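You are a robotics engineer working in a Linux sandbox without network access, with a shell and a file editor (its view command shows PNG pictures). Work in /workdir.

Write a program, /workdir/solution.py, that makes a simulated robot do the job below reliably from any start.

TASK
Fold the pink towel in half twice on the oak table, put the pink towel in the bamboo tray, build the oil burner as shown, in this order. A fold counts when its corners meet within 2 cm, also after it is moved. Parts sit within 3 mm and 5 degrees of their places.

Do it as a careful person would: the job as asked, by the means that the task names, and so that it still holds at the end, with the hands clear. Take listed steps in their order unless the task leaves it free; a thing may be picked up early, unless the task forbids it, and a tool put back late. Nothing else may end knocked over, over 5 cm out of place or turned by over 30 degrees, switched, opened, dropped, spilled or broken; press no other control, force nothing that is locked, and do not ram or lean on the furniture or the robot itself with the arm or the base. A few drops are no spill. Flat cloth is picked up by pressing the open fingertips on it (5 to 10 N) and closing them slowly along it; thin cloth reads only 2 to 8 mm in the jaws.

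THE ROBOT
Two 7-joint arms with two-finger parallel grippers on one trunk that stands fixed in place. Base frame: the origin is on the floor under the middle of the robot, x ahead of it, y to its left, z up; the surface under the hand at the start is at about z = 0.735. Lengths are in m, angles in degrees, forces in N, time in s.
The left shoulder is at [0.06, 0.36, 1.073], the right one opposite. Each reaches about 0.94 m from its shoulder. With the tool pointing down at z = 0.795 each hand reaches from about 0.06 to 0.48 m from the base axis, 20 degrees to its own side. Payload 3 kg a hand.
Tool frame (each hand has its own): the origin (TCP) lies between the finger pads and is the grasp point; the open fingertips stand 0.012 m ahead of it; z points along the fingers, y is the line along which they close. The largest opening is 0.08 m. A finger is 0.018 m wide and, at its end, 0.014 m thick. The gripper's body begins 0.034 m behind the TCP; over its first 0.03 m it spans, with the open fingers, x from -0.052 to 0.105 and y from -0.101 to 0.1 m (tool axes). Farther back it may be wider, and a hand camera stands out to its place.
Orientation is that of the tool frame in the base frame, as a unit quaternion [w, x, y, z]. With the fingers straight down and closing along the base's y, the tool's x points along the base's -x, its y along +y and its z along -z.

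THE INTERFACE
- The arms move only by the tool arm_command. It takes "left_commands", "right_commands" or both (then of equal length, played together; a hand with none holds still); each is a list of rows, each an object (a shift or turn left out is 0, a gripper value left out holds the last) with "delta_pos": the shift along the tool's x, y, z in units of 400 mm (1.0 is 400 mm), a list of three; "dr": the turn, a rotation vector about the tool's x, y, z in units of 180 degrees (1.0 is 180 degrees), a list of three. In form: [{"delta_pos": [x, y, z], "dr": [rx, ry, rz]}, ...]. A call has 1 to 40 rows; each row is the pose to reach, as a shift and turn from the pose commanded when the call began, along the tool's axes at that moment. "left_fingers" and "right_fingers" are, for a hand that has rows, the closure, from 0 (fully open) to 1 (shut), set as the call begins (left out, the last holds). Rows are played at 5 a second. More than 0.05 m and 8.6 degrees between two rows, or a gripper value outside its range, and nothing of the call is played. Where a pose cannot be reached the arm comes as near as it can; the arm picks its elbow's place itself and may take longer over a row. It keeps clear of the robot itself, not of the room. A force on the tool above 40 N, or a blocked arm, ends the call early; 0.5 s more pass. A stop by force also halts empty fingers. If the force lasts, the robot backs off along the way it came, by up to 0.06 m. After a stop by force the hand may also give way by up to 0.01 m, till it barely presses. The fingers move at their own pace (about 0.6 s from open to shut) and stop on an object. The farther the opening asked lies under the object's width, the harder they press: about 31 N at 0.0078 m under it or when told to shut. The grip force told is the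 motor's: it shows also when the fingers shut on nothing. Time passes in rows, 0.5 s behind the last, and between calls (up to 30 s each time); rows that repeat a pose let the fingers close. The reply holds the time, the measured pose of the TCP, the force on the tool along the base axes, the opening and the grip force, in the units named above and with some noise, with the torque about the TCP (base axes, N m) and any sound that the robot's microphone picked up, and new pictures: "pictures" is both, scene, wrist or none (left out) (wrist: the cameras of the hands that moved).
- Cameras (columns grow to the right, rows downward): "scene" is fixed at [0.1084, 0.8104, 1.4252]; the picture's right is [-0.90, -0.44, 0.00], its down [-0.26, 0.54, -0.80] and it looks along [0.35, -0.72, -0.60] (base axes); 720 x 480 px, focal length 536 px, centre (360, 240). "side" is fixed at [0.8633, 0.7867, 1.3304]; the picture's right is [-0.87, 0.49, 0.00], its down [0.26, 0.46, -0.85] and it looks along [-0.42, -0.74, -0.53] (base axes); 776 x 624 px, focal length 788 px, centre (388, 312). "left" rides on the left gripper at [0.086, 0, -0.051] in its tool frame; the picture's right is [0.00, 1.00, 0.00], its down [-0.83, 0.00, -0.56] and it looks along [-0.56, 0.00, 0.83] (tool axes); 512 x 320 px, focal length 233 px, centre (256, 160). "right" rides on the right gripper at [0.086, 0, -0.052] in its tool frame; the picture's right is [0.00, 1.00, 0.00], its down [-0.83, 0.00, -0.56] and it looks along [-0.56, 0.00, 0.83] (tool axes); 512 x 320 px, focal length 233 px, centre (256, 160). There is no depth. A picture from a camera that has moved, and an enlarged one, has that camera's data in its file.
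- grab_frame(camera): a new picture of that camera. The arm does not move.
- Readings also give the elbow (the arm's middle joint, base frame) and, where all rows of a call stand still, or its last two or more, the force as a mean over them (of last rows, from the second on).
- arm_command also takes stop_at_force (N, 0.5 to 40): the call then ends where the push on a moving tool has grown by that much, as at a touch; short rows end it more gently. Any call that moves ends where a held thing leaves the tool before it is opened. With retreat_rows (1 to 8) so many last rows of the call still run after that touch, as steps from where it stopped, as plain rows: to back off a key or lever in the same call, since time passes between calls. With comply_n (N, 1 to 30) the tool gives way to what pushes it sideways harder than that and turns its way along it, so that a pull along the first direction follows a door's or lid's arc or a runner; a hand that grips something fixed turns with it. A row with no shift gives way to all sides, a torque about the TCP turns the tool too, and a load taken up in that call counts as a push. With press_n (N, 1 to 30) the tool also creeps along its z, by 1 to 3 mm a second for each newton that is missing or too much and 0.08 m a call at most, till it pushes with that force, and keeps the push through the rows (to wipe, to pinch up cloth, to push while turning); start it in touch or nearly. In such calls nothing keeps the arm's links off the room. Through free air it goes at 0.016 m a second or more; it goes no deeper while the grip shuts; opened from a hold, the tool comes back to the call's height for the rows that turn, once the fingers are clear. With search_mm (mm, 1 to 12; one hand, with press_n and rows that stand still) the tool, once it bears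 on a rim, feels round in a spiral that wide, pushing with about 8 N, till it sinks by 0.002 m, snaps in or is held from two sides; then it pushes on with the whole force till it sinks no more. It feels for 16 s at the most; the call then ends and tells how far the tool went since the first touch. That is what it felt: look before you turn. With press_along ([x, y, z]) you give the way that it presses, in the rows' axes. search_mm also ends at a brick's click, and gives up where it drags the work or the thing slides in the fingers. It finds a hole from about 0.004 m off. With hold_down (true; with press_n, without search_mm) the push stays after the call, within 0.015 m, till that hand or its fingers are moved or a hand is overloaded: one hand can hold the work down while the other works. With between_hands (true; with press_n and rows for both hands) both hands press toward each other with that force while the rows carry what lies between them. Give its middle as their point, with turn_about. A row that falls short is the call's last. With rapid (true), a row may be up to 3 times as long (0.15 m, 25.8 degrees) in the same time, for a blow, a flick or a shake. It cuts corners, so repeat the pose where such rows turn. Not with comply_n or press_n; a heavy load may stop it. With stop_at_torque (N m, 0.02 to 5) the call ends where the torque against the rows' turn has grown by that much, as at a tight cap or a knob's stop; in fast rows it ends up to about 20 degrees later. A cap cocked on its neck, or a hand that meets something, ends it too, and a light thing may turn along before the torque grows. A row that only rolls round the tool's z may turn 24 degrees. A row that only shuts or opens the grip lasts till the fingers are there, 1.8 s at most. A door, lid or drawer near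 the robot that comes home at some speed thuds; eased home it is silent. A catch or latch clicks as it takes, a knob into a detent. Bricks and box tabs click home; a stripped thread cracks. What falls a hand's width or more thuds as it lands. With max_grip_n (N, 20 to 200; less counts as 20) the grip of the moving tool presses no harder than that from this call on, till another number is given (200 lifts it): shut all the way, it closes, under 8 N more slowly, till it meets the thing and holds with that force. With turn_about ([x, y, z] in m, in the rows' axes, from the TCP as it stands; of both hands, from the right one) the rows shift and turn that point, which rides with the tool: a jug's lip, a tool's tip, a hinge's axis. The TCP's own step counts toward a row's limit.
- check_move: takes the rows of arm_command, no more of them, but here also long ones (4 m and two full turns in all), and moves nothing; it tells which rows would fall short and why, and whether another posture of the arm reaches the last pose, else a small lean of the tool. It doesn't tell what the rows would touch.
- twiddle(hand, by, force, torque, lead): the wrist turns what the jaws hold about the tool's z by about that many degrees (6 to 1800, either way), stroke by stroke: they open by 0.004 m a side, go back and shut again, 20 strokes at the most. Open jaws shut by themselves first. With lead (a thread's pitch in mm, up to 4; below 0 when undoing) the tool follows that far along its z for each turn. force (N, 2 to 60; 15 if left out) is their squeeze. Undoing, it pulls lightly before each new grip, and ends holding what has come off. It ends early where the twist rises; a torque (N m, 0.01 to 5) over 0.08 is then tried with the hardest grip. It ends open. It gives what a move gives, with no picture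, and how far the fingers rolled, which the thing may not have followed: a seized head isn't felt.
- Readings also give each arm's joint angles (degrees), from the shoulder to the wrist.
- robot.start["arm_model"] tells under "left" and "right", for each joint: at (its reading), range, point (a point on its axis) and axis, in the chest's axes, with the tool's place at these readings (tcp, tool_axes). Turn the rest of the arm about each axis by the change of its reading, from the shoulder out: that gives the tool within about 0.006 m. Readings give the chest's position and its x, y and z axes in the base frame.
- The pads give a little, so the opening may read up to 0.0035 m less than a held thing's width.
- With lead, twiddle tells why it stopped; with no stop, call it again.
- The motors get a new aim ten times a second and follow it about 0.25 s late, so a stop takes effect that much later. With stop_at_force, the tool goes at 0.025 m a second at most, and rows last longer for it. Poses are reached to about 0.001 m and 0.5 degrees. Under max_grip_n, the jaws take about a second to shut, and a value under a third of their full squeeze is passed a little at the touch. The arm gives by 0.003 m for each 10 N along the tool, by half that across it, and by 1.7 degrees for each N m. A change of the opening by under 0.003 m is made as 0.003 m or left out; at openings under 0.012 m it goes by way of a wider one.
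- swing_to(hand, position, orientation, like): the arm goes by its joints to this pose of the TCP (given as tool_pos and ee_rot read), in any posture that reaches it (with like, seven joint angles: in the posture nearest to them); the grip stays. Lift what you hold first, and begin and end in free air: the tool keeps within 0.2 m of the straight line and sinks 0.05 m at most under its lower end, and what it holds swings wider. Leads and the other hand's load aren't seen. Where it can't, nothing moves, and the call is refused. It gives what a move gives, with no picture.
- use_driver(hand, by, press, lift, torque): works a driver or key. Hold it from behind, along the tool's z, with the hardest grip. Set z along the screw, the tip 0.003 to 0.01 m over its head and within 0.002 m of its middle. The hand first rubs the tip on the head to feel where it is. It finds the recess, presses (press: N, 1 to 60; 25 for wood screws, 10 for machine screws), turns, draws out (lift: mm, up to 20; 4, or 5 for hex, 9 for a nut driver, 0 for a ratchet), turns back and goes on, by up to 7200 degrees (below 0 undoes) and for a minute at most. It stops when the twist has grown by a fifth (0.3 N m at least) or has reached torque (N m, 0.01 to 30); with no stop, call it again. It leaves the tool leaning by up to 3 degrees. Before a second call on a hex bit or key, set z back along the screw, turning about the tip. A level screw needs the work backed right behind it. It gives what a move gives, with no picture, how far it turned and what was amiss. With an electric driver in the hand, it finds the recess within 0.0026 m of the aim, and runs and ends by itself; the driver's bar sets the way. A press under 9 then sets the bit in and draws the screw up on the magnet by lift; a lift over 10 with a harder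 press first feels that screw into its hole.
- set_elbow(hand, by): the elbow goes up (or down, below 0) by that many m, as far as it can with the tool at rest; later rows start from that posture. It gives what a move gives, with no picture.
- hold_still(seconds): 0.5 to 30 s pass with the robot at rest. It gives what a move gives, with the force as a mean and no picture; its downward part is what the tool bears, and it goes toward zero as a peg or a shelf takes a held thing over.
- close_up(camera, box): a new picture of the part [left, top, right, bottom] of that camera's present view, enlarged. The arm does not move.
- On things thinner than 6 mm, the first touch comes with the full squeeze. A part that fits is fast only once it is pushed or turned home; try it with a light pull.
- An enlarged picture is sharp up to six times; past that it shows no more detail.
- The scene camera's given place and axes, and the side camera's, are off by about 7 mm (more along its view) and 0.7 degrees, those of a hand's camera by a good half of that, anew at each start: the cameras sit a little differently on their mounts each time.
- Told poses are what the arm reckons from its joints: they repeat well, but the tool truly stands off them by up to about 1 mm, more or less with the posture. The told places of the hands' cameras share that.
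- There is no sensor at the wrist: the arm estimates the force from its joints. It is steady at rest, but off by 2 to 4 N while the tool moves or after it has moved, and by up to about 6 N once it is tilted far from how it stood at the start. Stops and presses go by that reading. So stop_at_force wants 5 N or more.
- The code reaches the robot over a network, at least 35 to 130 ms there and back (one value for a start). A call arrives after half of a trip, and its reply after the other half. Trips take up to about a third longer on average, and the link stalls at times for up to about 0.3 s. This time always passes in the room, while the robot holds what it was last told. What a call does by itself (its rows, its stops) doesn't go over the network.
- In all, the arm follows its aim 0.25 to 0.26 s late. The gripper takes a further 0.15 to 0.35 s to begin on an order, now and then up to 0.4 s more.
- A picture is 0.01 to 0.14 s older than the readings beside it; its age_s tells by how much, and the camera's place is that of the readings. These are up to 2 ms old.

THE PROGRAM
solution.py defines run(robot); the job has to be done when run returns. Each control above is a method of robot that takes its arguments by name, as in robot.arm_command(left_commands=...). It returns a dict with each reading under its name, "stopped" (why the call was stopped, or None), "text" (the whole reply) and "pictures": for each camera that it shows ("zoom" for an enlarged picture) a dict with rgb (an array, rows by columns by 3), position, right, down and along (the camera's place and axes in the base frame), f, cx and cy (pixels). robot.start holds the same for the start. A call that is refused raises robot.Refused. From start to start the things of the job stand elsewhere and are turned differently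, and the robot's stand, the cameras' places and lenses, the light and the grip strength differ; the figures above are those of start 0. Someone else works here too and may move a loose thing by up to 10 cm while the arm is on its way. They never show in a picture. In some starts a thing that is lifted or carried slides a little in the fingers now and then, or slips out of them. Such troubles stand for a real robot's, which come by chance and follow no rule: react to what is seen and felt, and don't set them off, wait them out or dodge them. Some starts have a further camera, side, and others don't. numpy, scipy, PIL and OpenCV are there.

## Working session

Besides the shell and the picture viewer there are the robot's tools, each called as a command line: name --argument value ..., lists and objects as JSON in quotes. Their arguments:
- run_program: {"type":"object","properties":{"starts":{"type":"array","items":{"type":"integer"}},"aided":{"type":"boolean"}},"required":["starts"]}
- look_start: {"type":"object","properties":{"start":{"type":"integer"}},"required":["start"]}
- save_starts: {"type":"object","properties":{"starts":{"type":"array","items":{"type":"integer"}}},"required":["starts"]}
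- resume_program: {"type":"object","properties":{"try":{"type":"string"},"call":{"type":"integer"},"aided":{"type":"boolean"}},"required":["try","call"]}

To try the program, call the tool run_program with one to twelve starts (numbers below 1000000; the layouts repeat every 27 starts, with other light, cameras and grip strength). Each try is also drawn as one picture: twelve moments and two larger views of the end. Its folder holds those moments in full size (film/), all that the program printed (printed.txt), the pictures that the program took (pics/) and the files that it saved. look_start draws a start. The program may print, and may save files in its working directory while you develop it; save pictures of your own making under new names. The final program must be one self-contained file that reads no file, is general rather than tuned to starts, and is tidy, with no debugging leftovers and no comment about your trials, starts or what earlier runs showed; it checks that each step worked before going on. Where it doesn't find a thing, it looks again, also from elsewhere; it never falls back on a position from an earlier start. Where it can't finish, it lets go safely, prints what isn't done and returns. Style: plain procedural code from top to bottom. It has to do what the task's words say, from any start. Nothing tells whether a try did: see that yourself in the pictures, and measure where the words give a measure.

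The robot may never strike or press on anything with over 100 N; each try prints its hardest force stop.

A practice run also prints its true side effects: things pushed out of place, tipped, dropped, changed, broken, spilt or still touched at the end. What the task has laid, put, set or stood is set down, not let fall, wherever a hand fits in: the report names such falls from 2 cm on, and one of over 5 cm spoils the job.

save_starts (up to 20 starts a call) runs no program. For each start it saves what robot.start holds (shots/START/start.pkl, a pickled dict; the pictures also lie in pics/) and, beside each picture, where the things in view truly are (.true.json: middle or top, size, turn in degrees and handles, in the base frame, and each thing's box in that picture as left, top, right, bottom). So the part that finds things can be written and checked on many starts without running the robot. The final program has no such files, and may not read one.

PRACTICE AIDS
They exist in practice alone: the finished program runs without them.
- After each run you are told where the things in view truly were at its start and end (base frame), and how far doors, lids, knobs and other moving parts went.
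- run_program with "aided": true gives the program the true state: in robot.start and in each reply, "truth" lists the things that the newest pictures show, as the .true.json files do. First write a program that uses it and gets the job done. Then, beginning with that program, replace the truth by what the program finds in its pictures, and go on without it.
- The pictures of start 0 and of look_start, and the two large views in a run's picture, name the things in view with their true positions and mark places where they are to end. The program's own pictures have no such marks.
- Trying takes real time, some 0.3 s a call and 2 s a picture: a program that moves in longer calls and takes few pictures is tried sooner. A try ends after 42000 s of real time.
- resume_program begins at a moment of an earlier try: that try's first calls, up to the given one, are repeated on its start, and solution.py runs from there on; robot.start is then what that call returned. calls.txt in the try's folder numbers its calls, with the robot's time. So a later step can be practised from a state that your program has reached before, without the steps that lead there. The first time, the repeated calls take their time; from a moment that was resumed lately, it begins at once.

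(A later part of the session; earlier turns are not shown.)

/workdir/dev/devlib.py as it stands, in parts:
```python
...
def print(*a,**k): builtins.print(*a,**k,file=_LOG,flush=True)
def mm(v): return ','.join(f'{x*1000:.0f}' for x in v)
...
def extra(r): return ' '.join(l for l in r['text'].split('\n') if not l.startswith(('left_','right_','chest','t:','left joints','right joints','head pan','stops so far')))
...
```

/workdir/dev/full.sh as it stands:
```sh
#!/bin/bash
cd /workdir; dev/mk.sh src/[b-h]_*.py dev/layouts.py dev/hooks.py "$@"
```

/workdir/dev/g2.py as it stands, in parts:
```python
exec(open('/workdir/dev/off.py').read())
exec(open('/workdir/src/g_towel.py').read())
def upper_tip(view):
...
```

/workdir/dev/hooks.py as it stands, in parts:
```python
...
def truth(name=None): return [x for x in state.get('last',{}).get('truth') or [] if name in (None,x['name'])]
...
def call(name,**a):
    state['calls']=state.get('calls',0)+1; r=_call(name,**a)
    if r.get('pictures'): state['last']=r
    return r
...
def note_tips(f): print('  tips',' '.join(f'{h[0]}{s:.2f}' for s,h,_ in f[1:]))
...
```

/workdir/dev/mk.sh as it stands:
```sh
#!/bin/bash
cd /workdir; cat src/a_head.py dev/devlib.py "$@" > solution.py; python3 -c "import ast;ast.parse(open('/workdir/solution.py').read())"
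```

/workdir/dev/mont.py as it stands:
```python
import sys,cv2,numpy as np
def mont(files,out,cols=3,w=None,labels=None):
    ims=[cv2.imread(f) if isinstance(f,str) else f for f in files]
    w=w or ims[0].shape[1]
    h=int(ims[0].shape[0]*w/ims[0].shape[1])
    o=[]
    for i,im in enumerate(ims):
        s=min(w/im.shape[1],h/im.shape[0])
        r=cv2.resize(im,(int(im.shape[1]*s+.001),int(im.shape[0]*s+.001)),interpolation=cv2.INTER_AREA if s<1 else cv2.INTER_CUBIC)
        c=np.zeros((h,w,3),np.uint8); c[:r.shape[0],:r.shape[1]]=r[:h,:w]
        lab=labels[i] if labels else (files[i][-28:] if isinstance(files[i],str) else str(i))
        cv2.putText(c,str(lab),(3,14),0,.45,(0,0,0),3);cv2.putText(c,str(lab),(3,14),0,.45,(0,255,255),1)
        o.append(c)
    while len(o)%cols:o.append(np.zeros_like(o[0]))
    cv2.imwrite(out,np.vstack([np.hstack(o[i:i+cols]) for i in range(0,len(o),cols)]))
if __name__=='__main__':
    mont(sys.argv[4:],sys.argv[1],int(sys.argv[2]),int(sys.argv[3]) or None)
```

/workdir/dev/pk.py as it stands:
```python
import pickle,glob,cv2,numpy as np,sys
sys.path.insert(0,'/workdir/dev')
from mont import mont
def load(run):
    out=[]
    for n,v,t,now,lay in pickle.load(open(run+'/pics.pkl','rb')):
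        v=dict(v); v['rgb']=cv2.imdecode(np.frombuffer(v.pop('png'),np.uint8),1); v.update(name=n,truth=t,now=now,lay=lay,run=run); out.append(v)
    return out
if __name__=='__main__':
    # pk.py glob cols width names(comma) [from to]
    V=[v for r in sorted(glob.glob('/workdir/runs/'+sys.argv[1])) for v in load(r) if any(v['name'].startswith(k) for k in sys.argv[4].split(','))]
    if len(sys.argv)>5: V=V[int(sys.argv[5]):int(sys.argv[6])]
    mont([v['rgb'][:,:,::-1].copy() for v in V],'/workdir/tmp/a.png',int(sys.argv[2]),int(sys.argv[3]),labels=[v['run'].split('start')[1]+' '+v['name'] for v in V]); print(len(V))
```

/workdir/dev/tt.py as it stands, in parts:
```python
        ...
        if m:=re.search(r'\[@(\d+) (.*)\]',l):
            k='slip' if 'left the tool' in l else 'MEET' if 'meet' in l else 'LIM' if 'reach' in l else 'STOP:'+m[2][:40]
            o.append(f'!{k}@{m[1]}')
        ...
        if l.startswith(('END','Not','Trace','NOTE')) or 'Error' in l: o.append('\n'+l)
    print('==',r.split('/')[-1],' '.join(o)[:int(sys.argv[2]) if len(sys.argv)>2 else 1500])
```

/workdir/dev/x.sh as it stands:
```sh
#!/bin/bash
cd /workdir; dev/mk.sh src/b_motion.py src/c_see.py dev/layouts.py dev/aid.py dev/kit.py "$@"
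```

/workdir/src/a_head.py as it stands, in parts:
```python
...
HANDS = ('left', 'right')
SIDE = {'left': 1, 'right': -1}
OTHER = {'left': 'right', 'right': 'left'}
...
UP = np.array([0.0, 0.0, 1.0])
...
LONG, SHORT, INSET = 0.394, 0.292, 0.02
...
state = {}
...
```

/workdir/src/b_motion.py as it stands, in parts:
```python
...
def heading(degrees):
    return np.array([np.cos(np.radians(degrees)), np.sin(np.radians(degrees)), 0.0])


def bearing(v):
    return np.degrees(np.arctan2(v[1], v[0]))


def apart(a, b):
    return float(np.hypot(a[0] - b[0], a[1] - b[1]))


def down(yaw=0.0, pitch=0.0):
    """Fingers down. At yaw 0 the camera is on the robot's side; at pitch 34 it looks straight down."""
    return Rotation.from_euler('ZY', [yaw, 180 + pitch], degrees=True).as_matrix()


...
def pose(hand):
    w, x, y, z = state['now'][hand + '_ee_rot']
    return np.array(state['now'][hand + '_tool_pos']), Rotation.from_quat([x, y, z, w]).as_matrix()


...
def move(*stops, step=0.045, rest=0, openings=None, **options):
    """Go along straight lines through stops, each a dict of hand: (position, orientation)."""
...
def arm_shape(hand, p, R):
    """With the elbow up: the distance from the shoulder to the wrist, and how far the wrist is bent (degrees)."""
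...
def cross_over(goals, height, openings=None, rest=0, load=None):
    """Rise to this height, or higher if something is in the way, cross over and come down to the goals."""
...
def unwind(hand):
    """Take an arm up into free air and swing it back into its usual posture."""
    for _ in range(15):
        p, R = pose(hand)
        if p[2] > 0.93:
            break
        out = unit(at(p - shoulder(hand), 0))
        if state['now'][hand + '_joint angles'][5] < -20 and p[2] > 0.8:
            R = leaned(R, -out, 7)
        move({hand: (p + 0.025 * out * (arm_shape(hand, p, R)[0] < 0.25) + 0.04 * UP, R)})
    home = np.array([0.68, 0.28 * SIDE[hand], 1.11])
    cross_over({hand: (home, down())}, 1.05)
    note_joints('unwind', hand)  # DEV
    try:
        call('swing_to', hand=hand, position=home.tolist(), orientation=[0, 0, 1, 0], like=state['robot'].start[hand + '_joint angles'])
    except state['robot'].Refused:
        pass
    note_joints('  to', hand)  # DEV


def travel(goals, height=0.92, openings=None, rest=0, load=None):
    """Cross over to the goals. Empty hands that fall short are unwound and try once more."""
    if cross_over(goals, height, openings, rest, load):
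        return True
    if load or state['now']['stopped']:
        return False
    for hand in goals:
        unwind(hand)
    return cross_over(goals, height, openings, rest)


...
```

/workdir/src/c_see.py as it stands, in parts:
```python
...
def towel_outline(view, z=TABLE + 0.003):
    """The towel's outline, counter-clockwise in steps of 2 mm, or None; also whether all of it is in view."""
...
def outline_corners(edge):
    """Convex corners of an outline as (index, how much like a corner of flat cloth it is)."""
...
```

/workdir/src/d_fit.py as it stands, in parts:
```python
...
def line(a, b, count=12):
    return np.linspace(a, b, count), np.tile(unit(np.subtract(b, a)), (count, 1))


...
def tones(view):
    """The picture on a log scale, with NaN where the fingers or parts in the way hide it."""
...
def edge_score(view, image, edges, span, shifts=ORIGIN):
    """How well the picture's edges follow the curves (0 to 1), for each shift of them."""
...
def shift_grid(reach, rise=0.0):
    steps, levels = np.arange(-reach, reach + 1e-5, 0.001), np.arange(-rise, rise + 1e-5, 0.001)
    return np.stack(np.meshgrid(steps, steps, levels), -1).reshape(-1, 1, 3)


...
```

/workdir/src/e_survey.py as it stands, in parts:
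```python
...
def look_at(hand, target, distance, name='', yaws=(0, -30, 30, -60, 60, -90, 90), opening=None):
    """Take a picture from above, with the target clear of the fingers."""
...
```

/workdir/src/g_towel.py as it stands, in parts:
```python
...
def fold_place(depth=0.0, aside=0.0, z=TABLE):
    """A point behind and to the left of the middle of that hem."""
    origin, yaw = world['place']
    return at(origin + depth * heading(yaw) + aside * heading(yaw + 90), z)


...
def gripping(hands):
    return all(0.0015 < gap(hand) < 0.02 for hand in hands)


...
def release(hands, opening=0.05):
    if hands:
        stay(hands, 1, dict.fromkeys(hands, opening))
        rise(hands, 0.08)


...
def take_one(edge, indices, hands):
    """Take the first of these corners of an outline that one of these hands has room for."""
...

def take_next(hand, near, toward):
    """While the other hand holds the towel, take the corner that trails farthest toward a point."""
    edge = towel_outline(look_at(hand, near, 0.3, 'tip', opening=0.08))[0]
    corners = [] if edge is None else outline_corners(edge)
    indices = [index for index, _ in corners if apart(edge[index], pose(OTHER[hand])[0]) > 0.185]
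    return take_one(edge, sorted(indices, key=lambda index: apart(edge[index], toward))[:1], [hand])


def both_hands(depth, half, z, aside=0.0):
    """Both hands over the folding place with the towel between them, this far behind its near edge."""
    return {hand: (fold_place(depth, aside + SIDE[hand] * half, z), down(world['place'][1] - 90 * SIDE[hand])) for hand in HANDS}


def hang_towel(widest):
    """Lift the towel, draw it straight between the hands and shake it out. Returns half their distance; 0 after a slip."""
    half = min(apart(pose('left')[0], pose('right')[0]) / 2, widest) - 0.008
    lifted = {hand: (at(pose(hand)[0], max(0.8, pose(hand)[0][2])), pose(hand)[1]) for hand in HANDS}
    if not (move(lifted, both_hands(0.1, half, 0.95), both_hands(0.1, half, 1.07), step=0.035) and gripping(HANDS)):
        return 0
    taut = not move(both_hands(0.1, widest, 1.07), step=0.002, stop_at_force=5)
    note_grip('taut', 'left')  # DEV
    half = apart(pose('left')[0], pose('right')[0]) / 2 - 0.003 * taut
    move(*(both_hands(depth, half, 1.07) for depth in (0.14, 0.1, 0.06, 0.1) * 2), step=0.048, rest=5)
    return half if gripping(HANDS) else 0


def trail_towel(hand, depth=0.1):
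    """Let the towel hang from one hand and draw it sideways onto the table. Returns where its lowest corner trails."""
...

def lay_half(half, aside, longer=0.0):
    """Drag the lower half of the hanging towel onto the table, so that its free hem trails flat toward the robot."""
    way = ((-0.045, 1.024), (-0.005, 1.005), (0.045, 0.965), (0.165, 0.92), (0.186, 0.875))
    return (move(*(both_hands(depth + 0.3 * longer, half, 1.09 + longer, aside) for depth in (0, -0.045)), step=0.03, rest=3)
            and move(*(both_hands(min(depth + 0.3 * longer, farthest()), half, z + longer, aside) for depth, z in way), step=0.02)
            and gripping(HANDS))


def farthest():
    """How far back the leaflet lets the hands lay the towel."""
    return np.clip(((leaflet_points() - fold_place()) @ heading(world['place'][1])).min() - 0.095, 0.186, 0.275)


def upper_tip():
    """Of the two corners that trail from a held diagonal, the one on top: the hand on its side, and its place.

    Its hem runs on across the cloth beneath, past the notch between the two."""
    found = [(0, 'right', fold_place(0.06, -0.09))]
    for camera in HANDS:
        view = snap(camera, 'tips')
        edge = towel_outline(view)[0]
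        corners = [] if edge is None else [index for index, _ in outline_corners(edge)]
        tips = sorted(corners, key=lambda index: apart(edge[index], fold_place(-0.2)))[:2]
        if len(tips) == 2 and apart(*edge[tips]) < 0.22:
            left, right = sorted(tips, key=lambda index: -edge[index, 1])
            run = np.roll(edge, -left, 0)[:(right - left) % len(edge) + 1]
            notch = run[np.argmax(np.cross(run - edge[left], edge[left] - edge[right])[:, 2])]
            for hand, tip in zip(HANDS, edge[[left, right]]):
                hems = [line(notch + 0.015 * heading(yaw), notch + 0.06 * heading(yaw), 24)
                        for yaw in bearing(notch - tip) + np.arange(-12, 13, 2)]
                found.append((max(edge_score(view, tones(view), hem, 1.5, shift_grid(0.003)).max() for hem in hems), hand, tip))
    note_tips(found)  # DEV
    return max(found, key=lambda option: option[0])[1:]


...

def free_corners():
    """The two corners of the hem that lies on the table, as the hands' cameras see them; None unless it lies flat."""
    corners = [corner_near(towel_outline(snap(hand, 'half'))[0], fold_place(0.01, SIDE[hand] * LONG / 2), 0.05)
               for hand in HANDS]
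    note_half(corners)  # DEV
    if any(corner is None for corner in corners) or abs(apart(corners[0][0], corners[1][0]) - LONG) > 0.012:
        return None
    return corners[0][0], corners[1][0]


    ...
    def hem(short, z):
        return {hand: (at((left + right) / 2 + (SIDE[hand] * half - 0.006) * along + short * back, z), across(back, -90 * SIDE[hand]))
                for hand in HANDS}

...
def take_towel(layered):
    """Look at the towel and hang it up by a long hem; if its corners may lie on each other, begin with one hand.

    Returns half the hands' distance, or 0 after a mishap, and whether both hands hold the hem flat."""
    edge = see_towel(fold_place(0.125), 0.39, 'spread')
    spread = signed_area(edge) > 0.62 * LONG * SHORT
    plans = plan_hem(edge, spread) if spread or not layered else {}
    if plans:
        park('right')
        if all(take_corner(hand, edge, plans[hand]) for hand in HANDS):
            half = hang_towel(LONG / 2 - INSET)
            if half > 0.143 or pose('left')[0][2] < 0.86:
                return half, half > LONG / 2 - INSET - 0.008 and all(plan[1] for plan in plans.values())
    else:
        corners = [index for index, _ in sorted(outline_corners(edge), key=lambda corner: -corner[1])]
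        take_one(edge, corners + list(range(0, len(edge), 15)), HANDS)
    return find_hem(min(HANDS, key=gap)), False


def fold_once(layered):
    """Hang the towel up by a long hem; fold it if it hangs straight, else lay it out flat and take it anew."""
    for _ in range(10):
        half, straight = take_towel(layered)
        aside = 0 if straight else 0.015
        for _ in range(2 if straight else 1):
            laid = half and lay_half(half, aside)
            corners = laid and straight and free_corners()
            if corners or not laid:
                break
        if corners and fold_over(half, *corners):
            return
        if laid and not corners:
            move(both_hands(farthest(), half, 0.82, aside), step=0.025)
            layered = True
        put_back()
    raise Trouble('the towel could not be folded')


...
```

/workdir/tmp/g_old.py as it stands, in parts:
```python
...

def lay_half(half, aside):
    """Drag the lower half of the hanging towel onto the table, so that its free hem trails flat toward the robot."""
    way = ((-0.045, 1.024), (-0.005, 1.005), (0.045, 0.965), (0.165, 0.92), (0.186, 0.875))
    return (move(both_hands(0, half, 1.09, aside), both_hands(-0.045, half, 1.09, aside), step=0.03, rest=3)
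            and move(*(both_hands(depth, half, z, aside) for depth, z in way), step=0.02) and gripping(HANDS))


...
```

```bash
cd /workdir && grep -A3 -m1 "@12[0-9] one l" runs/055_start14/log.txt | cut -c1-260; grep -B1 -A1 "@132\|@133" runs/055_start1/log.txt | cut -c1-260;  grep -B1 -A2 "@224" runs/055_start12/log.txt | cut -c1-260; python3 - <<'EOF'
import sys; sys.path.insert(0,'/workdir/dev')
from pk import load
import numpy as np
for v in load('/workdir/runs/055_start14'):
    c=v['lay']['call']
    if 462<=c<=500 or 110<c<128: print(c,v['name'],v['hand'],[(h[0],np.round(v['now'][h+'_tool_pos'],2).tolist(),np.round(v['now'][h+'_joint angles']).astype(int).tolist(),np.round(v['now'][h+'_elbow'],2).tolist()) for h in('left','right')])
EOF
```

```text
  @125 one l 62,-142 dir 15 true 3
  [@126 left hand out of reach, approached as far as the arm can: row 4 (row 4: the arm would meet the other arm; short by 0.016 m and 2.0 degrees)]
  [@127 left hand out of reach, approached as far as the arm can: row 1 (row 1: the arm would meet the other arm; short by 0.04 m and 0.0 degrees)]
  [@128 left hand out of reach, approached as far as the arm can: row 1 (row 1: the arm would meet the other arm; short by 0.04 m and 0.0 degrees)]
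  @131 one l 78,-30 dir -11 true 2
  [@132 left hand out of reach, approached as far as the arm can: row 2 (row 2: the arm would meet the other arm; short by 0.027 m and 6.0 degrees)]
  [@133 left hand out of reach, approached as far as the arm can: row 1 (row 1: the arm would meet the other arm; short by 0.037 m and 0.0 degrees)]
  unwind l [10, 23, 33, 112, -2, 61, 41]     to l [8, 12, -1, 96, 0, 71, 7]
  tips l0.15 r0.38 l0.45 r0.12
  [@224 left hand out of reach, approached as far as the arm can: row 12 (row 12: the arm would meet the other arm; short by 0.021 m and 7.0 degrees)]
  unwind l [6, 12, 2, 98, 0, 70, 7]     to l [6, 12, 2, 97, 0, 70, 8]
  [@227 left hand out of reach, approached as far as the arm can: row 9 (row 9: the arm would meet the other arm; short by 0.022 m and 1.0 degrees)]
120 tips left [('l', [0.64, 0.2, 0.83], [16, 30, 0, 116, 1, 34, -82], [0.28, 0.3, 1.31]), ('r', [0.59, -0.22, 0.83], [1, 24, 14, 128, -11, 30, -60], [0.26, -0.34, 1.33])]
121 tips right [('l', [0.64, 0.2, 0.83], [16, 30, 0, 116, 1, 34, -82], [0.28, 0.3, 1.31]), ('r', [0.59, -0.22, 0.83], [1, 24, 14, 128, -11, 30, -60], [0.26, -0.34, 1.33])]
125 tip left [('l', [0.53, 0.07, 0.96], [34, 19, -5, 108, 12, 73, 22], [0.21, 0.27, 1.35]), ('r', [0.59, -0.22, 0.83], [1, 24, 14, 128, -11, 30, -60], [0.26, -0.34, 1.33])]
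462 spread right [('l', [0.52, 0.46, 1.1], [0, -15, -12, 131, -3, 64, -70], [0.06, 0.38, 1.4]), ('r', [0.53, 0.03, 1.05], [74, 30, -48, 89, 31, 91, 21], [0.18, -0.18, 1.32])]
464 spread right [('l', [0.52, 0.46, 1.1], [0, -15, -12, 131, -3, 64, -70], [0.06, 0.38, 1.4]), ('r', [0.57, 0.03, 1.11], [74, 30, -51, 80, 27, 90, 21], [0.18, -0.18, 1.32])]
466 spread right [('l', [0.52, 0.46, 1.1], [0, -15, -12, 131, -3, 64, -70], [0.06, 0.38, 1.4]), ('r', [0.57, 0.03, 1.14], [74, 28, -52, 78, 26, 93, 23], [0.18, -0.19, 1.33])]
468 hover right [('l', [0.52, 0.46, 1.1], [0, -15, -12, 131, -3, 64, -70], [0.06, 0.38, 1.4]), ('r', [0.44, -0.05, 0.81], [82, 26, -38, 137, 37, 27, -1], [0.14, -0.17, 1.33])]
479 tip left [('l', [0.51, 0.1, 0.96], [15, 14, 13, 116, 7, 69, 24], [0.21, 0.3, 1.36]), ('r', [0.41, -0.27, 0.86], [80, -13, -73, 162, -32, 25, -45], [0.13, -0.42, 1.39])]
481 hover left [('l', [0.41, 0.05, 0.81], [21, 18, 18, 143, -15, 21, -70], [0.21, 0.28, 1.35]), ('r', [0.41, -0.27, 0.86], [80, -13, -73, 162, -32, 25, -45], [0.13, -0.42, 1.39])]
498 tip right [('l', [0.41, 0.26, 1.08], [8, -34, 7, 149, 4, 64, -85], [-0.05, 0.37, 1.38]), ('r', [0.36, -0.22, 1.08], [70, -52, -37, 153, -29, 75, -30], [0.03, -0.57, 1.32])]
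```

```bash
cd /workdir && cat > dev/z6.py <<'EOF'
def job():
    def show(t): print(t,state['now']['t'],np.round(state['now']['right_joint angles']).astype(int).tolist(),np.round(state['now']['right_elbow'],3).tolist(),np.round(pose('right')[0],3))
    show('before')
    for k in range(2):
        try: r=call('set_elbow',hand='right',by=0.2); print(extra(r))
        except Exception as e: print(e)
        show('after')
    for p in((0.41,-0.27,0.86),(0.38,-0.25,1.0),(0.36,-0.22,1.08)):
        cross_over({'right':(np.array(p),down(90))},0.8); show('moved')
        try: r=call('set_elbow',hand='right',by=0.2); print(extra(r))
        except Exception as e: print(e)
        show('after')
EOF
python3 - <<'EOF'
import sys; sys.path.insert(0,'/workdir/dev')
from pk import load
V=[v for v in load('/workdir/runs/055_start14') if v['name']=='spread']; print([v['lay']['call'] for v in V])
EOF
python3 dev/res.py 055_start14 spread 0 dev/z6.py; sed -n 464,468p runs/055_start14/calls.txt
```

```text
[75, 208, 262, 264, 318, 320, 322, 324, 378, 380, 382, 384, 462, 464, 466, 532, 543, 548, 603]
055_start14 call 75 t 133.8
464 905.2 s grab_frame
465 906.4 s arm_command
466 906.4 s grab_frame
467 909.3 s arm_command
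468 909.4 s grab_frame
```

resume_program --try "055_start14" --call 466 --aided true

```text
start 14: the program ran to its end; ended at 918 s after 8 calls; force stops 2, the hardest at 45 N; side effects: none; picture: runs/056_start14/film.png
truly, at the start (base frame, m): pink towel middle [0.593, 0.058, 0.754], its own corners [[0.547, 0.117, 0.738], [0.511, -0.036, 0.738], [0.724, 0.027, 0.74], [0.595, 0.181, 0.751]], 32% lying open; oak table top [0.635, 0.06, 0.735], turned -90.0 degrees; bamboo tray top [0.495, -0.285, 0.74], turned -90.0 degrees; burner base middle [0.618, 0.281, 0.746], turned -89.0 degrees; unlit tealight middle [0.499, 0.272, 0.747], turned 32.0 degrees; burner chimney middle [0.517, 0.343, 0.773], turned -89.0 degrees; oil dish middle [0.338, 0.194, 0.745], turned 5.0 degrees; geranium oil bottle middle [0.365, 0.315, 0.765], turned 80.0 degrees; geranium oil bottle middle [0.386, 0.573, 0.765], turned -41.0 degrees; bamboo tray middle [0.495, -0.285, 0.745], turned -90.0 degrees; burner parts tray middle [0.54, 0.289, 0.739], turned -89.0 degrees; oil burner leaflet middle [0.839, 0.116, 0.868], turned -92.0 degrees
truly, at the end (base frame, m): pink towel middle [0.592, 0.028, 0.752], its own corners [[0.678, 0.198, 0.75], [0.583, -0.161, 0.745], [0.42, -0.06, 0.738], [0.557, 0.053, 0.758]], 34% lying open; oak table top [0.635, 0.06, 0.735], turned -90.0 degrees; bamboo tray top [0.495, -0.285, 0.74], turned -90.0 degrees; burner base middle [0.618, 0.281, 0.746], turned -89.0 degrees; unlit tealight middle [0.496, 0.323, 0.747], turned 22.0 degrees; burner chimney middle [0.516, 0.443, 0.769], turned -89.0 degrees; oil dish middle [0.477, 0.522, 0.745], turned -115.0 degrees; geranium oil bottle middle [0.397, 0.422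, 0.765], turned 82.0 degrees; geranium oil bottle middle [0.386, 0.573, 0.765], turned -41.0 degrees; bamboo tray middle [0.495, -0.285, 0.745], turned -90.0 degrees; burner parts tray middle [0.54, 0.289, 0.739], turned -89.0 degrees
```

```bash
cd /workdir && cat $(ls -d runs/* | tail -1)/log.txt | cut -c1-250
```

```text
before 906.4 [74, 28, -52, 78, 26, 93, 23] [0.177, -0.191, 1.327] [0.566 0.027 1.143]
right hand out of reach, approached as far as the arm can: row 1
after 908.3 [40, 20, -5, 79, 7, 89, 34] [0.209, -0.247, 1.341] [0.566 0.027 1.143]
right hand out of reach, approached as far as the arm can: row 1
after 909.1 [40, 20, -5, 79, 7, 89, 34] [0.209, -0.247, 1.341] [0.566 0.027 1.143]
moved 912.8 [33, -5, -20, 164, -4, 21, -73] [0.118, -0.355, 1.394] [ 0.409 -0.269  0.859]
right hand out of reach, approached as far as the arm can: row 1
after 913.6 [33, -5, -20, 164, -4, 21, -72] [0.118, -0.355, 1.394] [ 0.409 -0.269  0.859]
moved 915.2 [31, -33, -13, 161, -9, 51, -64] [-0.021, -0.431, 1.381] [ 0.38  -0.25   0.999]
right hand out of reach, approached as far as the arm can: row 1
after 916.0 [31, -33, -13, 161, -9, 52, -64] [-0.021, -0.43, 1.382] [ 0.38  -0.25   0.999]
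moved 917.1 [34, -41, -8, 154, -6, 66, -60] [-0.053, -0.449, 1.366] [ 0.36 -0.22  1.08]
right hand out of reach, approached as far as the arm can: row 1
after 918.0 [34, -40, -8, 154, -6, 67, -60] [-0.053, -0.449, 1.366] [ 0.36 -0.22  1.08]
END t 918.0 calls 8
```

```bash
cd /workdir && ls -ld --time-style=full-iso runs/055_start*/log.txt runs/055_start*/pics/00[01]* 2>/dev/null | awk '{print $7,$9}' | head -8; python3 - <<'EOF'
s=open('src/g_towel.py').read()
a=s.index('def upper_tip():'); b=s.index('def free_corners():')
s=s[:a]+'''def take_upper_tip(hand):
    """Two corners trail from the towel's diagonal. Take the one on this hand's side, unless it lies beneath the other.

    The hem of the upper one runs on across the cloth, past the notch between the two."""
    view = look_at(hand, fold_place(0.09, 0.04 * SIDE[hand]), 0.27, 'tips', opening=0.08)
    edge = towel_outline(view)[0]
    corners = [] if edge is None else [index for index, _ in outline_corners(edge)]
    tips = sorted(corners, key=lambda index: apart(edge[index], fold_place(-0.2)))[:2]
    if len(tips) < 2:
        return False
    left, right = sorted(tips, key=lambda index: -edge[index, 1])
    run = np.roll(edge, -left, 0)[:(right - left) % len(edge) + 1]
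    notch = run[np.argmax(np.cross(run - edge[left], edge[left] - edge[right])[:, 2])]
    image, shifts, tips = tones(view), shift_grid(0.003), dict(left=left, right=right)

    def hem_score(side):
        ways = [heading(yaw) for yaw in bearing(notch - edge[tips[side]]) + np.arange(-12, 13, 2)]
        return max(edge_score(view, image, line(notch + 0.015 * way, notch + 0.06 * way, 24), 1.5, shifts).max() for way in ways)

    note_tips(hand, hem_score('left'), hem_score('right'), edge[left], edge[right])  # DEV
    return hem_score(hand) > hem_score(OTHER[hand]) and take_one(edge, [tips[hand]], [hand])


def find_hem(hand):
    """Get from any hold on the towel to its diagonal, by the corners that hang lowest, and from there to a long hem.

    Returns half the hands' distance, or 0 if that fails."""
    half, free = 0, 'right'
    for turn in range(10):
        diagonal = half > 0.205 and lay_half(half, -0.02) and move(both_hands(farthest(), half, 0.82, -0.02), step=0.025)
        hand = hand if gripping([hand]) else OTHER[hand]
        if diagonal:
            release([free])
            hand = free = OTHER[free]
            taken = take_upper_tip(OTHER[hand])
        else:
            taken = gripping([hand]) and take_next(OTHER[hand], trail_towel(hand, 0.1 - 0.03 * (turn % 2)))
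        hand, half = (OTHER[hand], hang_towel(0.24)) if taken else (hand, 0)
        if diagonal and 0.16 < half < 0.195:
            return half
    return 0


'''+s[b:]
s=s.replace('''def take_next(hand, near, toward):
    """While the other hand holds the towel, take the corner that trails farthest toward a point."""
    edge = towel_outline(look_at(hand, near, 0.3, 'tip', opening=0.08))[0]
''','''def take_next(hand, near):
    """While the other hand holds the towel, take the corner that trails farthest from it."""
    edge, toward = towel_outline(look_at(hand, near, 0.3, 'tip', opening=0.08))[0], near + 0.2 * SIDE[hand] * heading(90)
''')
s=s.replace("aside = 0 if straight else 0.015","aside = 0 if straight else 0.006")
s=s.replace("move(both_hands(farthest(), half, 0.82, aside), step=0.025)\n            layered","move(both_hands(min(farthest(), 0.235), half, 0.805, aside), step=0.025)\n            layered")
s=s.replace("half = hang_towel(LONG / 2 - INSET)","half = hang_towel(LONG / 2 - 0.005)")
s=s.replace("def lay_half(half, aside, longer=0.0):","def lay_half(half, aside):")
s=s.replace("both_hands(depth + 0.3 * longer, half, 1.09 + longer, aside)","both_hands(depth, half, 1.09, aside)")
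s=s.replace("both_hands(min(depth + 0.3 * longer, farthest()), half, z + longer, aside)","both_hands(depth, half, z, aside)")
s=s.replace('''    taut = not move(both_hands(0.1, widest, 1.07)''','''    raise_elbows(HANDS)
    taut = not move(both_hands(0.1, widest, 1.07)''')
open('src/g_towel.py','w').write(s)
s=open('src/b_motion.py').read()
s=s.replace('''def travel(goals, height=0.92, openings=None, rest=0, load=None):
    """Cross over to the goals. Empty hands that fall short are unwound and try once more."""
    if cross_over(goals, height, openings, rest, load):
        return True
''','''def raise_elbows(hands):
    """Bring elbows that have drifted sideways back up."""
    for hand in hands:
        if abs(state['now'][hand + '_joint angles'][2]) > 25:
            call('set_elbow', hand=hand, by=0.2)


def travel(goals, height=0.92, openings=None, rest=0, load=None):
    """Cross over to the goals. Empty hands that fall short are unwound and try once more."""
    raise_elbows(goals)
    if cross_over(goals, height, openings, rest, load):
        raise_elbows(goals)
        return True
''')
s=s.replace('''        move({hand: (p + 0.025 * out * (arm_shape(hand, p, R)[0] < 0.25) + 0.04 * UP, R)})
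''','''        if not move({hand: (p + 0.025 * out * (arm_shape(hand, p, R)[0] < 0.25) + 0.04 * UP, R)}):
            move({hand: (pose(hand)[0] + 0.03 * SIDE[hand] * heading(90), pose(hand)[1])})
''') if False else s
open('src/b_motion.py','w').write(s)
h=open('dev/hooks.py').read()
import re
h=re.sub(r"def note_tips.*\n","def note_tips(h,l,r,a,b):\n    t=truth('pink towel'); z=t and [min(t[0]['own_corners'],key=lambda c:apart(c,p)) for p in(a,b)]\n    print(f'  tips {h[0]}:{l:.2f},{r:.2f}',z and mm([apart(z[0],a),apart(z[1],b)]))\n",h)
open('dev/hooks.py','w').write(h)
EOF
cat > dev/loop.py <<'EOF'
def build_burner(): pass
_ft=fold_towel
def fold_towel():
    _ft()
    while state['calls']<LOOP_CALLS:
        print('NOTE again'); state['again']=True; _ft()
_fo=fold_once
def fold_once(layered): _fo(layered or state.get('again',False))
LOOP_CALLS=450
EOF
dev/full.sh dev/loop.py
```

```text
11:31:32.507264842 runs/055_start1/log.txt
00:00:00.000000000 runs/055_start1/pics/000_left.json
00:00:00.000000000 runs/055_start1/pics/000_left.png
00:00:00.000000000 runs/055_start1/pics/000_right.json
00:00:00.000000000 runs/055_start1/pics/000_right.png
00:00:00.000000000 runs/055_start1/pics/000_scene.json
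00:00:00.000000000 runs/055_start1/pics/000_scene.png
00:00:00.000000000 runs/055_start1/pics/000_side.json
```

run_program --starts '[12,14,7,20]' --aided true

```text
start 12: the program ran to its end; ended at 3737 s after 1680 calls; force stops 1, the hardest at 40 N; side effects: none; picture: runs/057_start12/film.png
truly, at the start (base frame, m): pink towel middle [0.645, -0.095, 0.754], its own corners [[0.635, -0.026, 0.738], [0.527, -0.135, 0.738], [0.746, -0.19, 0.74], [0.712, 0.035, 0.74]], 35% lying open; oak table top [0.735, -0.04, 0.735], turned -90.0 degrees; bamboo tray top [0.595, -0.385, 0.74], turned -90.0 degrees; burner base middle [0.69, 0.205, 0.746], turned -97.0 degrees; unlit tealight middle [0.692, 0.462, 0.743], turned 35.0 degrees; burner chimney middle [0.598, 0.282, 0.773], turned -97.0 degrees; oil dish middle [0.483, 0.424, 0.745], turned -68.0 degrees; geranium oil bottle middle [0.424, 0.231, 0.765], turned 85.0 degrees; geranium oil bottle middle [0.608, 0.22, 0.769], turned -83.0 degrees; burner parts tray middle [0.613, 0.225, 0.739], turned -97.0 degrees; bamboo tray middle [0.595, -0.385, 0.745], turned -90.0 degrees; oil burner leaflet middle [0.884, -0.159, 0.868], turned -93.0 degrees
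truly, at the end (base frame, m): pink towel middle [0.523, 0.08, 0.756], its own corners [[0.504, -0.133, 0.752], [0.499, 0.169, 0.742], [0.491, 0.199, 0.75], [0.492, 0.088, 0.738]], 28% lying open; oak table top [0.735, -0.04, 0.735], turned -90.0 degrees; bamboo tray top [0.6, -0.384, 0.74], turned -90.0 degrees; burner base middle [0.68, 0.206, 0.746], turned -95.0 degrees; unlit tealight middle [0.692, 0.462, 0.743], turned 35.0 degrees; burner chimney middle [0.596, 0.383, 0.769], turned -95.0 degrees; oil dish middle [0.483, 0.424, 0.745], turned -68.0 degrees; geranium oil bottle middle [0.402, 0.409, 0.748], turned 111.0 degrees; geranium oil bottle middle [0.696, 0.361, 0.765], turned -83.0 degrees; bamboo tray middle [0.6, -0.384, 0.745], turned -90.0 degrees; burner parts tray middle [0.603, 0.227, 0.739], turned -97.0 degrees

start 14: the program ran to its end; ended at 2577 s after 1122 calls; force stops 1, the hardest at 60 N; side effects: none; picture: runs/057_start14/film.png
truly, at the start (base frame, m): pink towel middle [0.593, 0.058, 0.754], its own corners [[0.547, 0.117, 0.738], [0.511, -0.036, 0.738], [0.724, 0.027, 0.74], [0.595, 0.181, 0.751]], 32% lying open; oak table top [0.635, 0.06, 0.735], turned -90.0 degrees; bamboo tray top [0.495, -0.285, 0.74], turned -90.0 degrees; burner base middle [0.618, 0.281, 0.746], turned -89.0 degrees; unlit tealight middle [0.499, 0.272, 0.747], turned 32.0 degrees; burner chimney middle [0.517, 0.343, 0.773], turned -89.0 degrees; oil dish middle [0.338, 0.194, 0.745], turned 5.0 degrees; geranium oil bottle middle [0.365, 0.315, 0.765], turned 80.0 degrees; geranium oil bottle middle [0.386, 0.573, 0.765], turned -41.0 degrees; bamboo tray middle [0.495, -0.285, 0.745], turned -90.0 degrees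; burner parts tray middle [0.54, 0.289, 0.739], turned -89.0 degrees; oil burner leaflet middle [0.839, 0.116, 0.868], turned -92.0 degrees
truly, at the end (base frame, m): pink towel middle [0.484, 0.033, 0.741], its own corners [[0.568, 0.182, 0.782], [0.545, -0.168, 0.763], [0.321, -0.144, 0.743], [0.38, 0.249, 0.738]], 86% lying open; oak table top [0.635, 0.06, 0.735], turned -90.0 degrees; bamboo tray top [0.495, -0.285, 0.74], turned -90.0 degrees; burner base middle [0.618, 0.281, 0.746], turned -89.0 degrees; unlit tealight middle [0.498, 0.322, 0.747], turned 22.0 degrees; burner chimney middle [0.518, 0.442, 0.769], turned -89.0 degrees; oil dish middle [0.479, 0.522, 0.745], turned -110.0 degrees; geranium oil bottle middle [0.399, 0.422, 0.765], turned 80.0 degrees; geranium oil bottle middle [0.386, 0.573, 0.765], turned -41.0 degrees; face scrub tube middle [0.564, -0.712, 1.125], turned -179.0 degrees; face scrub tube middle [0.647, -0.71, 1.125], turned -179.0 degrees; face scrub tube middle [0.562, -0.771, 1.125], turned -178.0 degrees; face scrub tube middle [0.476, -0.773, 1.125], turned 178.0 degrees; face scrub tube middle [0.725, -0.711, 1.125], turned 179.0 degrees; face scrub tube middle [0.646, -0.773, 1.125], turned 178.0 degrees; face scrub tube middle [0.728, -0.773, 1.125], turned -178.0 degrees

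start 7: the program ran to its end; ended at 2403 s after 1081 calls; force stops 1, the hardest at 40 N; side effects: none; picture: runs/057_start7/film.png
truly, at the start (base frame, m): pink towel middle [0.561, -0.03, 0.755], its own corners [[0.569, 0.04, 0.738], [0.432, -0.037, 0.738], [0.628, -0.151, 0.741], [0.672, 0.077, 0.739]], 34% lying open; oak table top [0.585, 0.01, 0.735], turned -90.0 degrees; bamboo tray top [0.445, -0.335, 0.74], turned -90.0 degrees; burner base middle [0.513, 0.345, 0.746], turned -90.0 degrees; unlit tealight middle [0.448, 0.543, 0.743], turned -36.0 degrees; burner chimney middle [0.33, 0.068, 0.769], turned -31.0 degrees; oil dish middle [0.329, 0.402, 0.749], turned -25.0 degrees; geranium oil bottle middle [0.341, 0.538, 0.765], turned -137.0 degrees; geranium oil bottle middle [0.261, 0.362, 0.765], turned -3.0 degrees; burner parts tray middle [0.435, 0.355, 0.739], turned -90.0 degrees; bamboo tray middle [0.445, -0.335, 0.745], turned -90.0 degrees; oil burner leaflet middle [0.778, 0.142, 0.868], turned -87.0 degrees
truly, at the end (base frame, m): pink towel middle [0.458, -0.326, 0.752], its own corners [[0.542, -0.404, 0.748], [0.554, -0.412, 0.753], [0.539, -0.398, 0.765], [0.536, -0.41, 0.743]], 26% lying open; oak table top [0.585, 0.01, 0.735], turned -90.0 degrees; bamboo tray top [0.443, -0.339, 0.74], turned -91.0 degrees; burner base middle [0.519, 0.29, 0.746], turned -86.0 degrees; unlit tealight middle [0.448, 0.543, 0.743], turned -36.0 degrees; burner chimney middle [0.628, 0.352, 0.769], turned -21.0 degrees; oil dish middle [0.335, 0.354, 0.749], turned -19.0 degrees; geranium oil bottle middle [0.341, 0.538, 0.765], turned -137.0 degrees; geranium oil bottle middle [0.261, 0.362, 0.765], turned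 -3.0 degrees; face scrub tube middle [0.514, -0.762, 1.125], turned -179.0 degrees; face scrub tube middle [0.597, -0.76, 1.125], turned -179.0 degrees; face scrub tube middle [0.676, -0.76, 1.125], turned 179.0 degrees; face scrub tube middle [0.512, -0.821, 1.125], turned -178.0 degrees; face scrub tube middle [0.596, -0.822, 1.125], turned 178.0 degrees; face scrub tube middle [0.426, -0.823, 1.125], turned 178.0 degrees; day cream jar middle [0.299, -0.772, 1.077], turned -179.0 degrees

start 20: the program ran to its end; ended at 1617 s after 708 calls; force stops 0; side effects: none; picture: runs/057_start20/film.png
truly, at the start (base frame, m): pink towel middle [0.635, -0.101, 0.755], its own corners [[0.605, -0.029, 0.738], [0.527, -0.165, 0.738], [0.751, -0.173, 0.739], [0.705, 0.039, 0.739]], 35% lying open; oak table top [0.685, -0.09, 0.735], turned -90.0 degrees; bamboo tray top [0.545, -0.435, 0.74], turned -90.0 degrees; burner base middle [0.664, 0.292, 0.746], turned -79.0 degrees; unlit tealight middle [0.384, 0.362, 0.743], turned -60.0 degrees; burner chimney middle [0.503, 0.219, 0.773], turned -155.0 degrees; oil dish middle [0.546, 0.065, 0.745], turned -70.0 degrees; geranium oil bottle middle [0.536, 0.478, 0.765], turned 102.0 degrees; geranium oil bottle middle [0.385, 0.227, 0.765], turned 17.0 degrees; burner parts tray middle [0.586, 0.287, 0.739], turned -79.0 degrees; bamboo tray middle [0.545, -0.435, 0.745], turned -90.0 degrees; oil burner leaflet middle [0.864, -0.154, 0.868], turned -74.0 degrees
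truly, at the end (base frame, m): pink towel middle [0.558, -0.432, 0.755], its own corners [[0.638, -0.512, 0.767], [0.632, -0.514, 0.743], [0.64, -0.516, 0.751], [0.648, -0.518, 0.756]], 25% lying open; oak table top [0.685, -0.09, 0.735], turned -90.0 degrees; bamboo tray top [0.545, -0.436, 0.74], turned -90.0 degrees; burner base middle [0.664, 0.292, 0.746], turned -79.0 degrees; unlit tealight middle [0.384, 0.362, 0.743], turned -60.0 degrees; burner chimney middle [0.541, 0.296, 0.773], turned -158.0 degrees; oil dish middle [0.806, 0.172, 0.745], turned -80.0 degrees; geranium oil bottle middle [0.536, 0.478, 0.765], turned 102.0 degrees; geranium oil bottle middle [0.385, 0.227, 0.765], turned 17.0 degrees; bamboo tray middle [0.545, -0.436, 0.745], turned -90.0 degrees; burner parts tray middle [0.586, 0.287, 0.739], turned -79.0 degrees; face scrub tube middle [0.614, -0.862, 1.125], turned -179.0 degrees; face scrub tube middle [0.697, -0.86, 1.125], turned -179.0 degrees
```

```bash
cd /workdir && python3 - <<'EOF'
s=open('dev/tt.py').read()
s=s.replace("    print('==',","    o=[x for k,x in enumerate(o) if k==0 or re.sub(r'@\\d+','',x)!=re.sub(r'@\\d+','',o[k-1])]\n    print('==',").replace("'STOP:'+m[2][:40]","'F40' if 'force on' in l else 'STOP:'+m[2][:40]")
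open('dev/tt.py','w').write(s)
EOF
python3 dev/tt.py '057*' 2500
```

```text
== 057_start12 !slip@29 
@75 S.35 B-266 1l(4) 1r(6) T480 <r:.83,.07 3,5> 1r(2) T480 <l:.78,.06 1,4> 1l(1) T348 
@153 S.85 PP400 e6.7 1l(1) T481 <r:.76,.07 4,3> 1r(1) T480 <l:.03,.63 1,9> 1l(2) b6.7 1l(2) !F40@260 T480 <r:.07,.71 3,4> 1r(2) T353 
@292 S.88 -P398 -P409 1r(99) 1l(1) T429 <r:.62,.82 94,3> 1r(1) T351 
@347 S.68 -P398 1r(3) 1l(6) b3.0 T479 <r:.76,.06 4,3> 1r(4) T480 <l:.80,.04 2,3> 1l(1) T344 
@426 S.8 PP401 T371 
@468 STRIP L 5,-18 R 11,-3 [418,156 .95] e8.3 
@484 PACKET spread 26 : 9,-3 25,-6 25,-1 [203,172 .92] 
@486 S.28 1r(148) b9.9 Ul 
@565 S.22 1r(2) b12.0 1l(135) b8.2 1l(128) b7.4 T412 1r(10) T418 <r:.01,.00 63,3> 1r(71) b6.6 T383 1l(2) 1l(4) 1l(7) b12.2 T478 <l:.75,.05 3,1> 1l(1) T365 
@740 S.71 P-405 1l(3) 1r(80) T464 <r:.10,.75 2,3> 1r(1) T347 
@795 S.76 -P404 1r(2) !MEET@806 !STOP:the left forearm leant on something, up @807 Ul !MEET@809 1l(247) !MEET@812 Ul !MEET@815 Ul 1l(1) 1l(2) 1l(1) b6.6 T480 <r:.78,.18 2,4> 1r(9) T481 <l:.85,.07 6,1> 1l(7) 1l(67) T464 <r:.05,.00 171,3> 1r(6) T455 
@971 S.31 1r(1) 1l(1) T480 <r:.81,.18 45,3> 1r(3) T347 1l(0) T480 <l:.65,.08 17,4> 1l(17) 1l(1) b6.6 1l(2) 1l(1) T479 <r:.80,.16 2,3> 1r(3) T480 
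@1147 S.4 1l(95) 
@1153 S.4 1l(96) 
@1159 S.4 1r(7) 1l(1) T481 <r:.79,.09 3,4> 1r(4) b7.5 T426 <l:.86,.12 2,8> 1l(3) T455 <r:.06,.00 70,5> 1r(22) b6.6 T480 <l:.11,.44 2,4> 1l(4) T478 <r:.12,.79 5,4> 1r(2) T357 
@1307 S.81 -P404 -B396 1r(3) 1l(11) b6.6 1l(1) T479 <r:.71,.06 3,3> 1r(2) T479 <l:.72,.06 2,1> 1l(1) 1l(2) 1l(1) b6.6 1l(1) T481 <r:.77,.20 4,4> 1r(8) T447 
@1488 S.43 1r(9) 1l(1) T480 <r:.81,.16 3,4> 1r(3) b7.4 T447 <l:-.00,.01 11,2> 1l(80) b11.8 1l(2) b0.0 1l(48) b6.7 T395 1r(38) T457 <r:.50,.07 3,4> 1r(3) T475 
Not done: the towel could not be folded 
END t 3737.3 calls 1680
== 057_start14 
@72 S.32 --248 1r(3) 1l(2) T480 <r:.81,.06 3,2> 1r(1) T479 <l:.81,.06 2,3> 1l(0) T349 
@151 S.81 -P400 1r(22) 1l(4) T481 <r:.77,.09 2,3> 1r(8) T480 <l:.83,.07 2,3> 1l(2) T357 
@231 S.86 -P400 1r(54) 1l(1) T392 1r(76) b8.6 T359 1l(16) b7.9 T316 1r(5) T267 
@374 S.26 1l(2) 1r(3) T479 <r:.10,.25 2,3> 1r(1) T479 <l:.06,.67 62,2> 1l(3) b1.2 T480 !slip@454 1l(1) T481 <r:.06,.75 3,3> 1r(1) T358 
@499 S.83 -P399 -P389 1r(32) 1l(100) b7.2 T416 1r(37) b7.2 T419 <r:.59,.07 3,3> 1r(15) T391 1l(89) T399 1r(30) b8.7 !slip@607 T430 1r(63) b6.5 T356 1l(73) T397 1r(3) T453 <l:.00,.26 1,148> 
@681 S.54 1r(1) 1l(1) T479 <r:.09,.62 3,2> 1r(1) T351 
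@732 S.86 -P402 1r(3) 1l(2) T479 <r:.76,.13 2,2> 1r(11) T480 <l:.85,.07 2,1> 1l(1) T358 
@810 S.86 -P400 1r(56) 1l(144) b7.9 T337 1r(40) T349 1l(2) T479 <r:.68,.08 3,2> 1r(7) T479 <l:.83,.07 2,1> 1l(0) T330 
@928 S.73 -P395 1r(60) 1l(1) !F40@949 T479 <r:.78,.08 1,3> 1r(2) T480 <l:.84,.07 2,1> 1l(1) T355 
@1006 S.81 -P399 1r(39) 1l(121) b8.0 T384 1r(44) T400 1l(76) T447 <r:.40,.30 5,2> 1r(1) T470 <l:.81,.10 3,1> 1l(1) T353 
Not done: the towel could not be folded 
END t 2576.9 calls 1122
== 057_start20 
@46 S.35 --257 1r(54) 1l(3) T363 1r(3) T479 <r:.81,.11 2,4> 1r(3) T480 <l:.78,.07 1,4> 1l(1) T362 
@148 S.82 PP402 1r(5) T479 <r:.24,.68 2,2> 1r(1) T364 
@219 S.37 1r(3) 1l(1) b2.9 1l(1) T474 <r:.00,.00 98,1> 1r(62) b7.5 T409 1l(2) T461 <l:.82,.07 2,4> 1l(0) T376 
@338 S.72 P-401 BP393 b8.8 e8.8 T377 
@370 S.49 1l(45) b7.4 1r(2) T479 <r:.70,.43 2,63> 1r(1) T480 <l:.78,.11 1,54> 1l(1) T364 
@450 S.89 PP396 1l(1) b7.2 T478 <r:.48,.31 3,2> 1r(3) T479 <l:.44,.03 24,4> 1l(26) b7.5 T422 <r:.42,.28 6,3> 1r(1) T395 1l(6) b9.5 T469 <l:.07,.63 1,1> 1l(2) T480 <r:.21,.43 2,1> 1r(2) T358 
@638 S.84 PP400 T366 
@675 STRIP L 4,-10 R 2,4 [416,153 .92] e7.9 
@691 PACKET spread 17 : -1,2 -4,-1 13,2 [202,155 .94] b9.9 
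@707 TRAY spread 16 : -2,-8 -4,-16 2,-6 [207,160 .88] 
END t 1616.5 calls 708
== 057_start7 
@37 S.34 -B273 1r(44) b13.7 1l(3) T480 <r:.06,.67 1,1> 1r(2) T360 
@92 S.82 BP399 T357 
@126 S.87 PP402 T382 
@163 STRIP L 0,11 R 1,6 [414,156 .94] e7.8 
@177 STRIP L 11,-5 R 1,6 [417,156 .94] e8.5 
@191 STRIP L 14,-7 R 1,5 [418,156 .94] 
@205 STRIP L 18,-4 R 1,5 [421,157 .94] 
@218 STRIP L 21,-1 R 1,5 [415,158 .93] 
@234 PACKET spread 243 : 3,5 32,-6 168,175 [234,156 .88] b10.4 
@252 TRAY spread 237 : -4,5 26,3 176,159 [223,151 .85] 
@260 S.24 1l(140) 1r(58) b10.4 T268 1l(82) b7.4 T269 1r(3) T433 <r:.06,.21 0,2> 1r(2) T430 <l:.00,.18 1,152> 1l(4) T479 <r:.85,.11 1,0> 1r(3) T479 <l:.83,.08 2,2> 1l(1) T350 
@425 S.82 PP402 T369 
@461 STRIP L -5,-6 R 3,7 [413,154 .94] e10.0 
@477 PACKET spread 205 : 0,9 7,6 -76,190 [268,205 .68] 
@481 S.34 1r(2) 
@561 S.24 1r(5) b6.7 1l(142) b14.8 1l(151) b10.4 1l(149) b9.6 T362 1r(3) T302 1l(3) 1l(2) T455 <r:.00,.50 1,55> 1r(55) 1r(4) T479 <l:.78,.04 2,2> 1l(0) T359 
@752 S.83 PP400 !F40@760 T375 
@788 STRIP L -11,-4 R 5,-0 [420,164 .89] e8.5 
@804 PACKET spread 20 : 5,-1 12,-7 20,2 [206,153 .93] b8.1 
@821 TRAY spread 163 : -136,-84 -139,-85 -132,-69 [236,153 .84] 
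@829 S.25 1r(5) b10.7 
@904 S.22 1r(70) b3.0 1l(27) b8.9 T343 1r(3) T480 <r:.09,.47 1,1> 1r(2) T362 
@978 S.69 PB415 T355 
@1010 S.88 PP403 T365 
@1045 STRIP L 14,4 R 8,6 [416,160 .91] e8.9 
@1061 PACKET spread 17 : 4,3 17,-1 4,-9 [207,154 .93] b8.1 
@1078 TRAY spread 21 : 6,-6 12,-3 -2,-18 [215,158 .92] 
END t 2403.3 calls 1081
```

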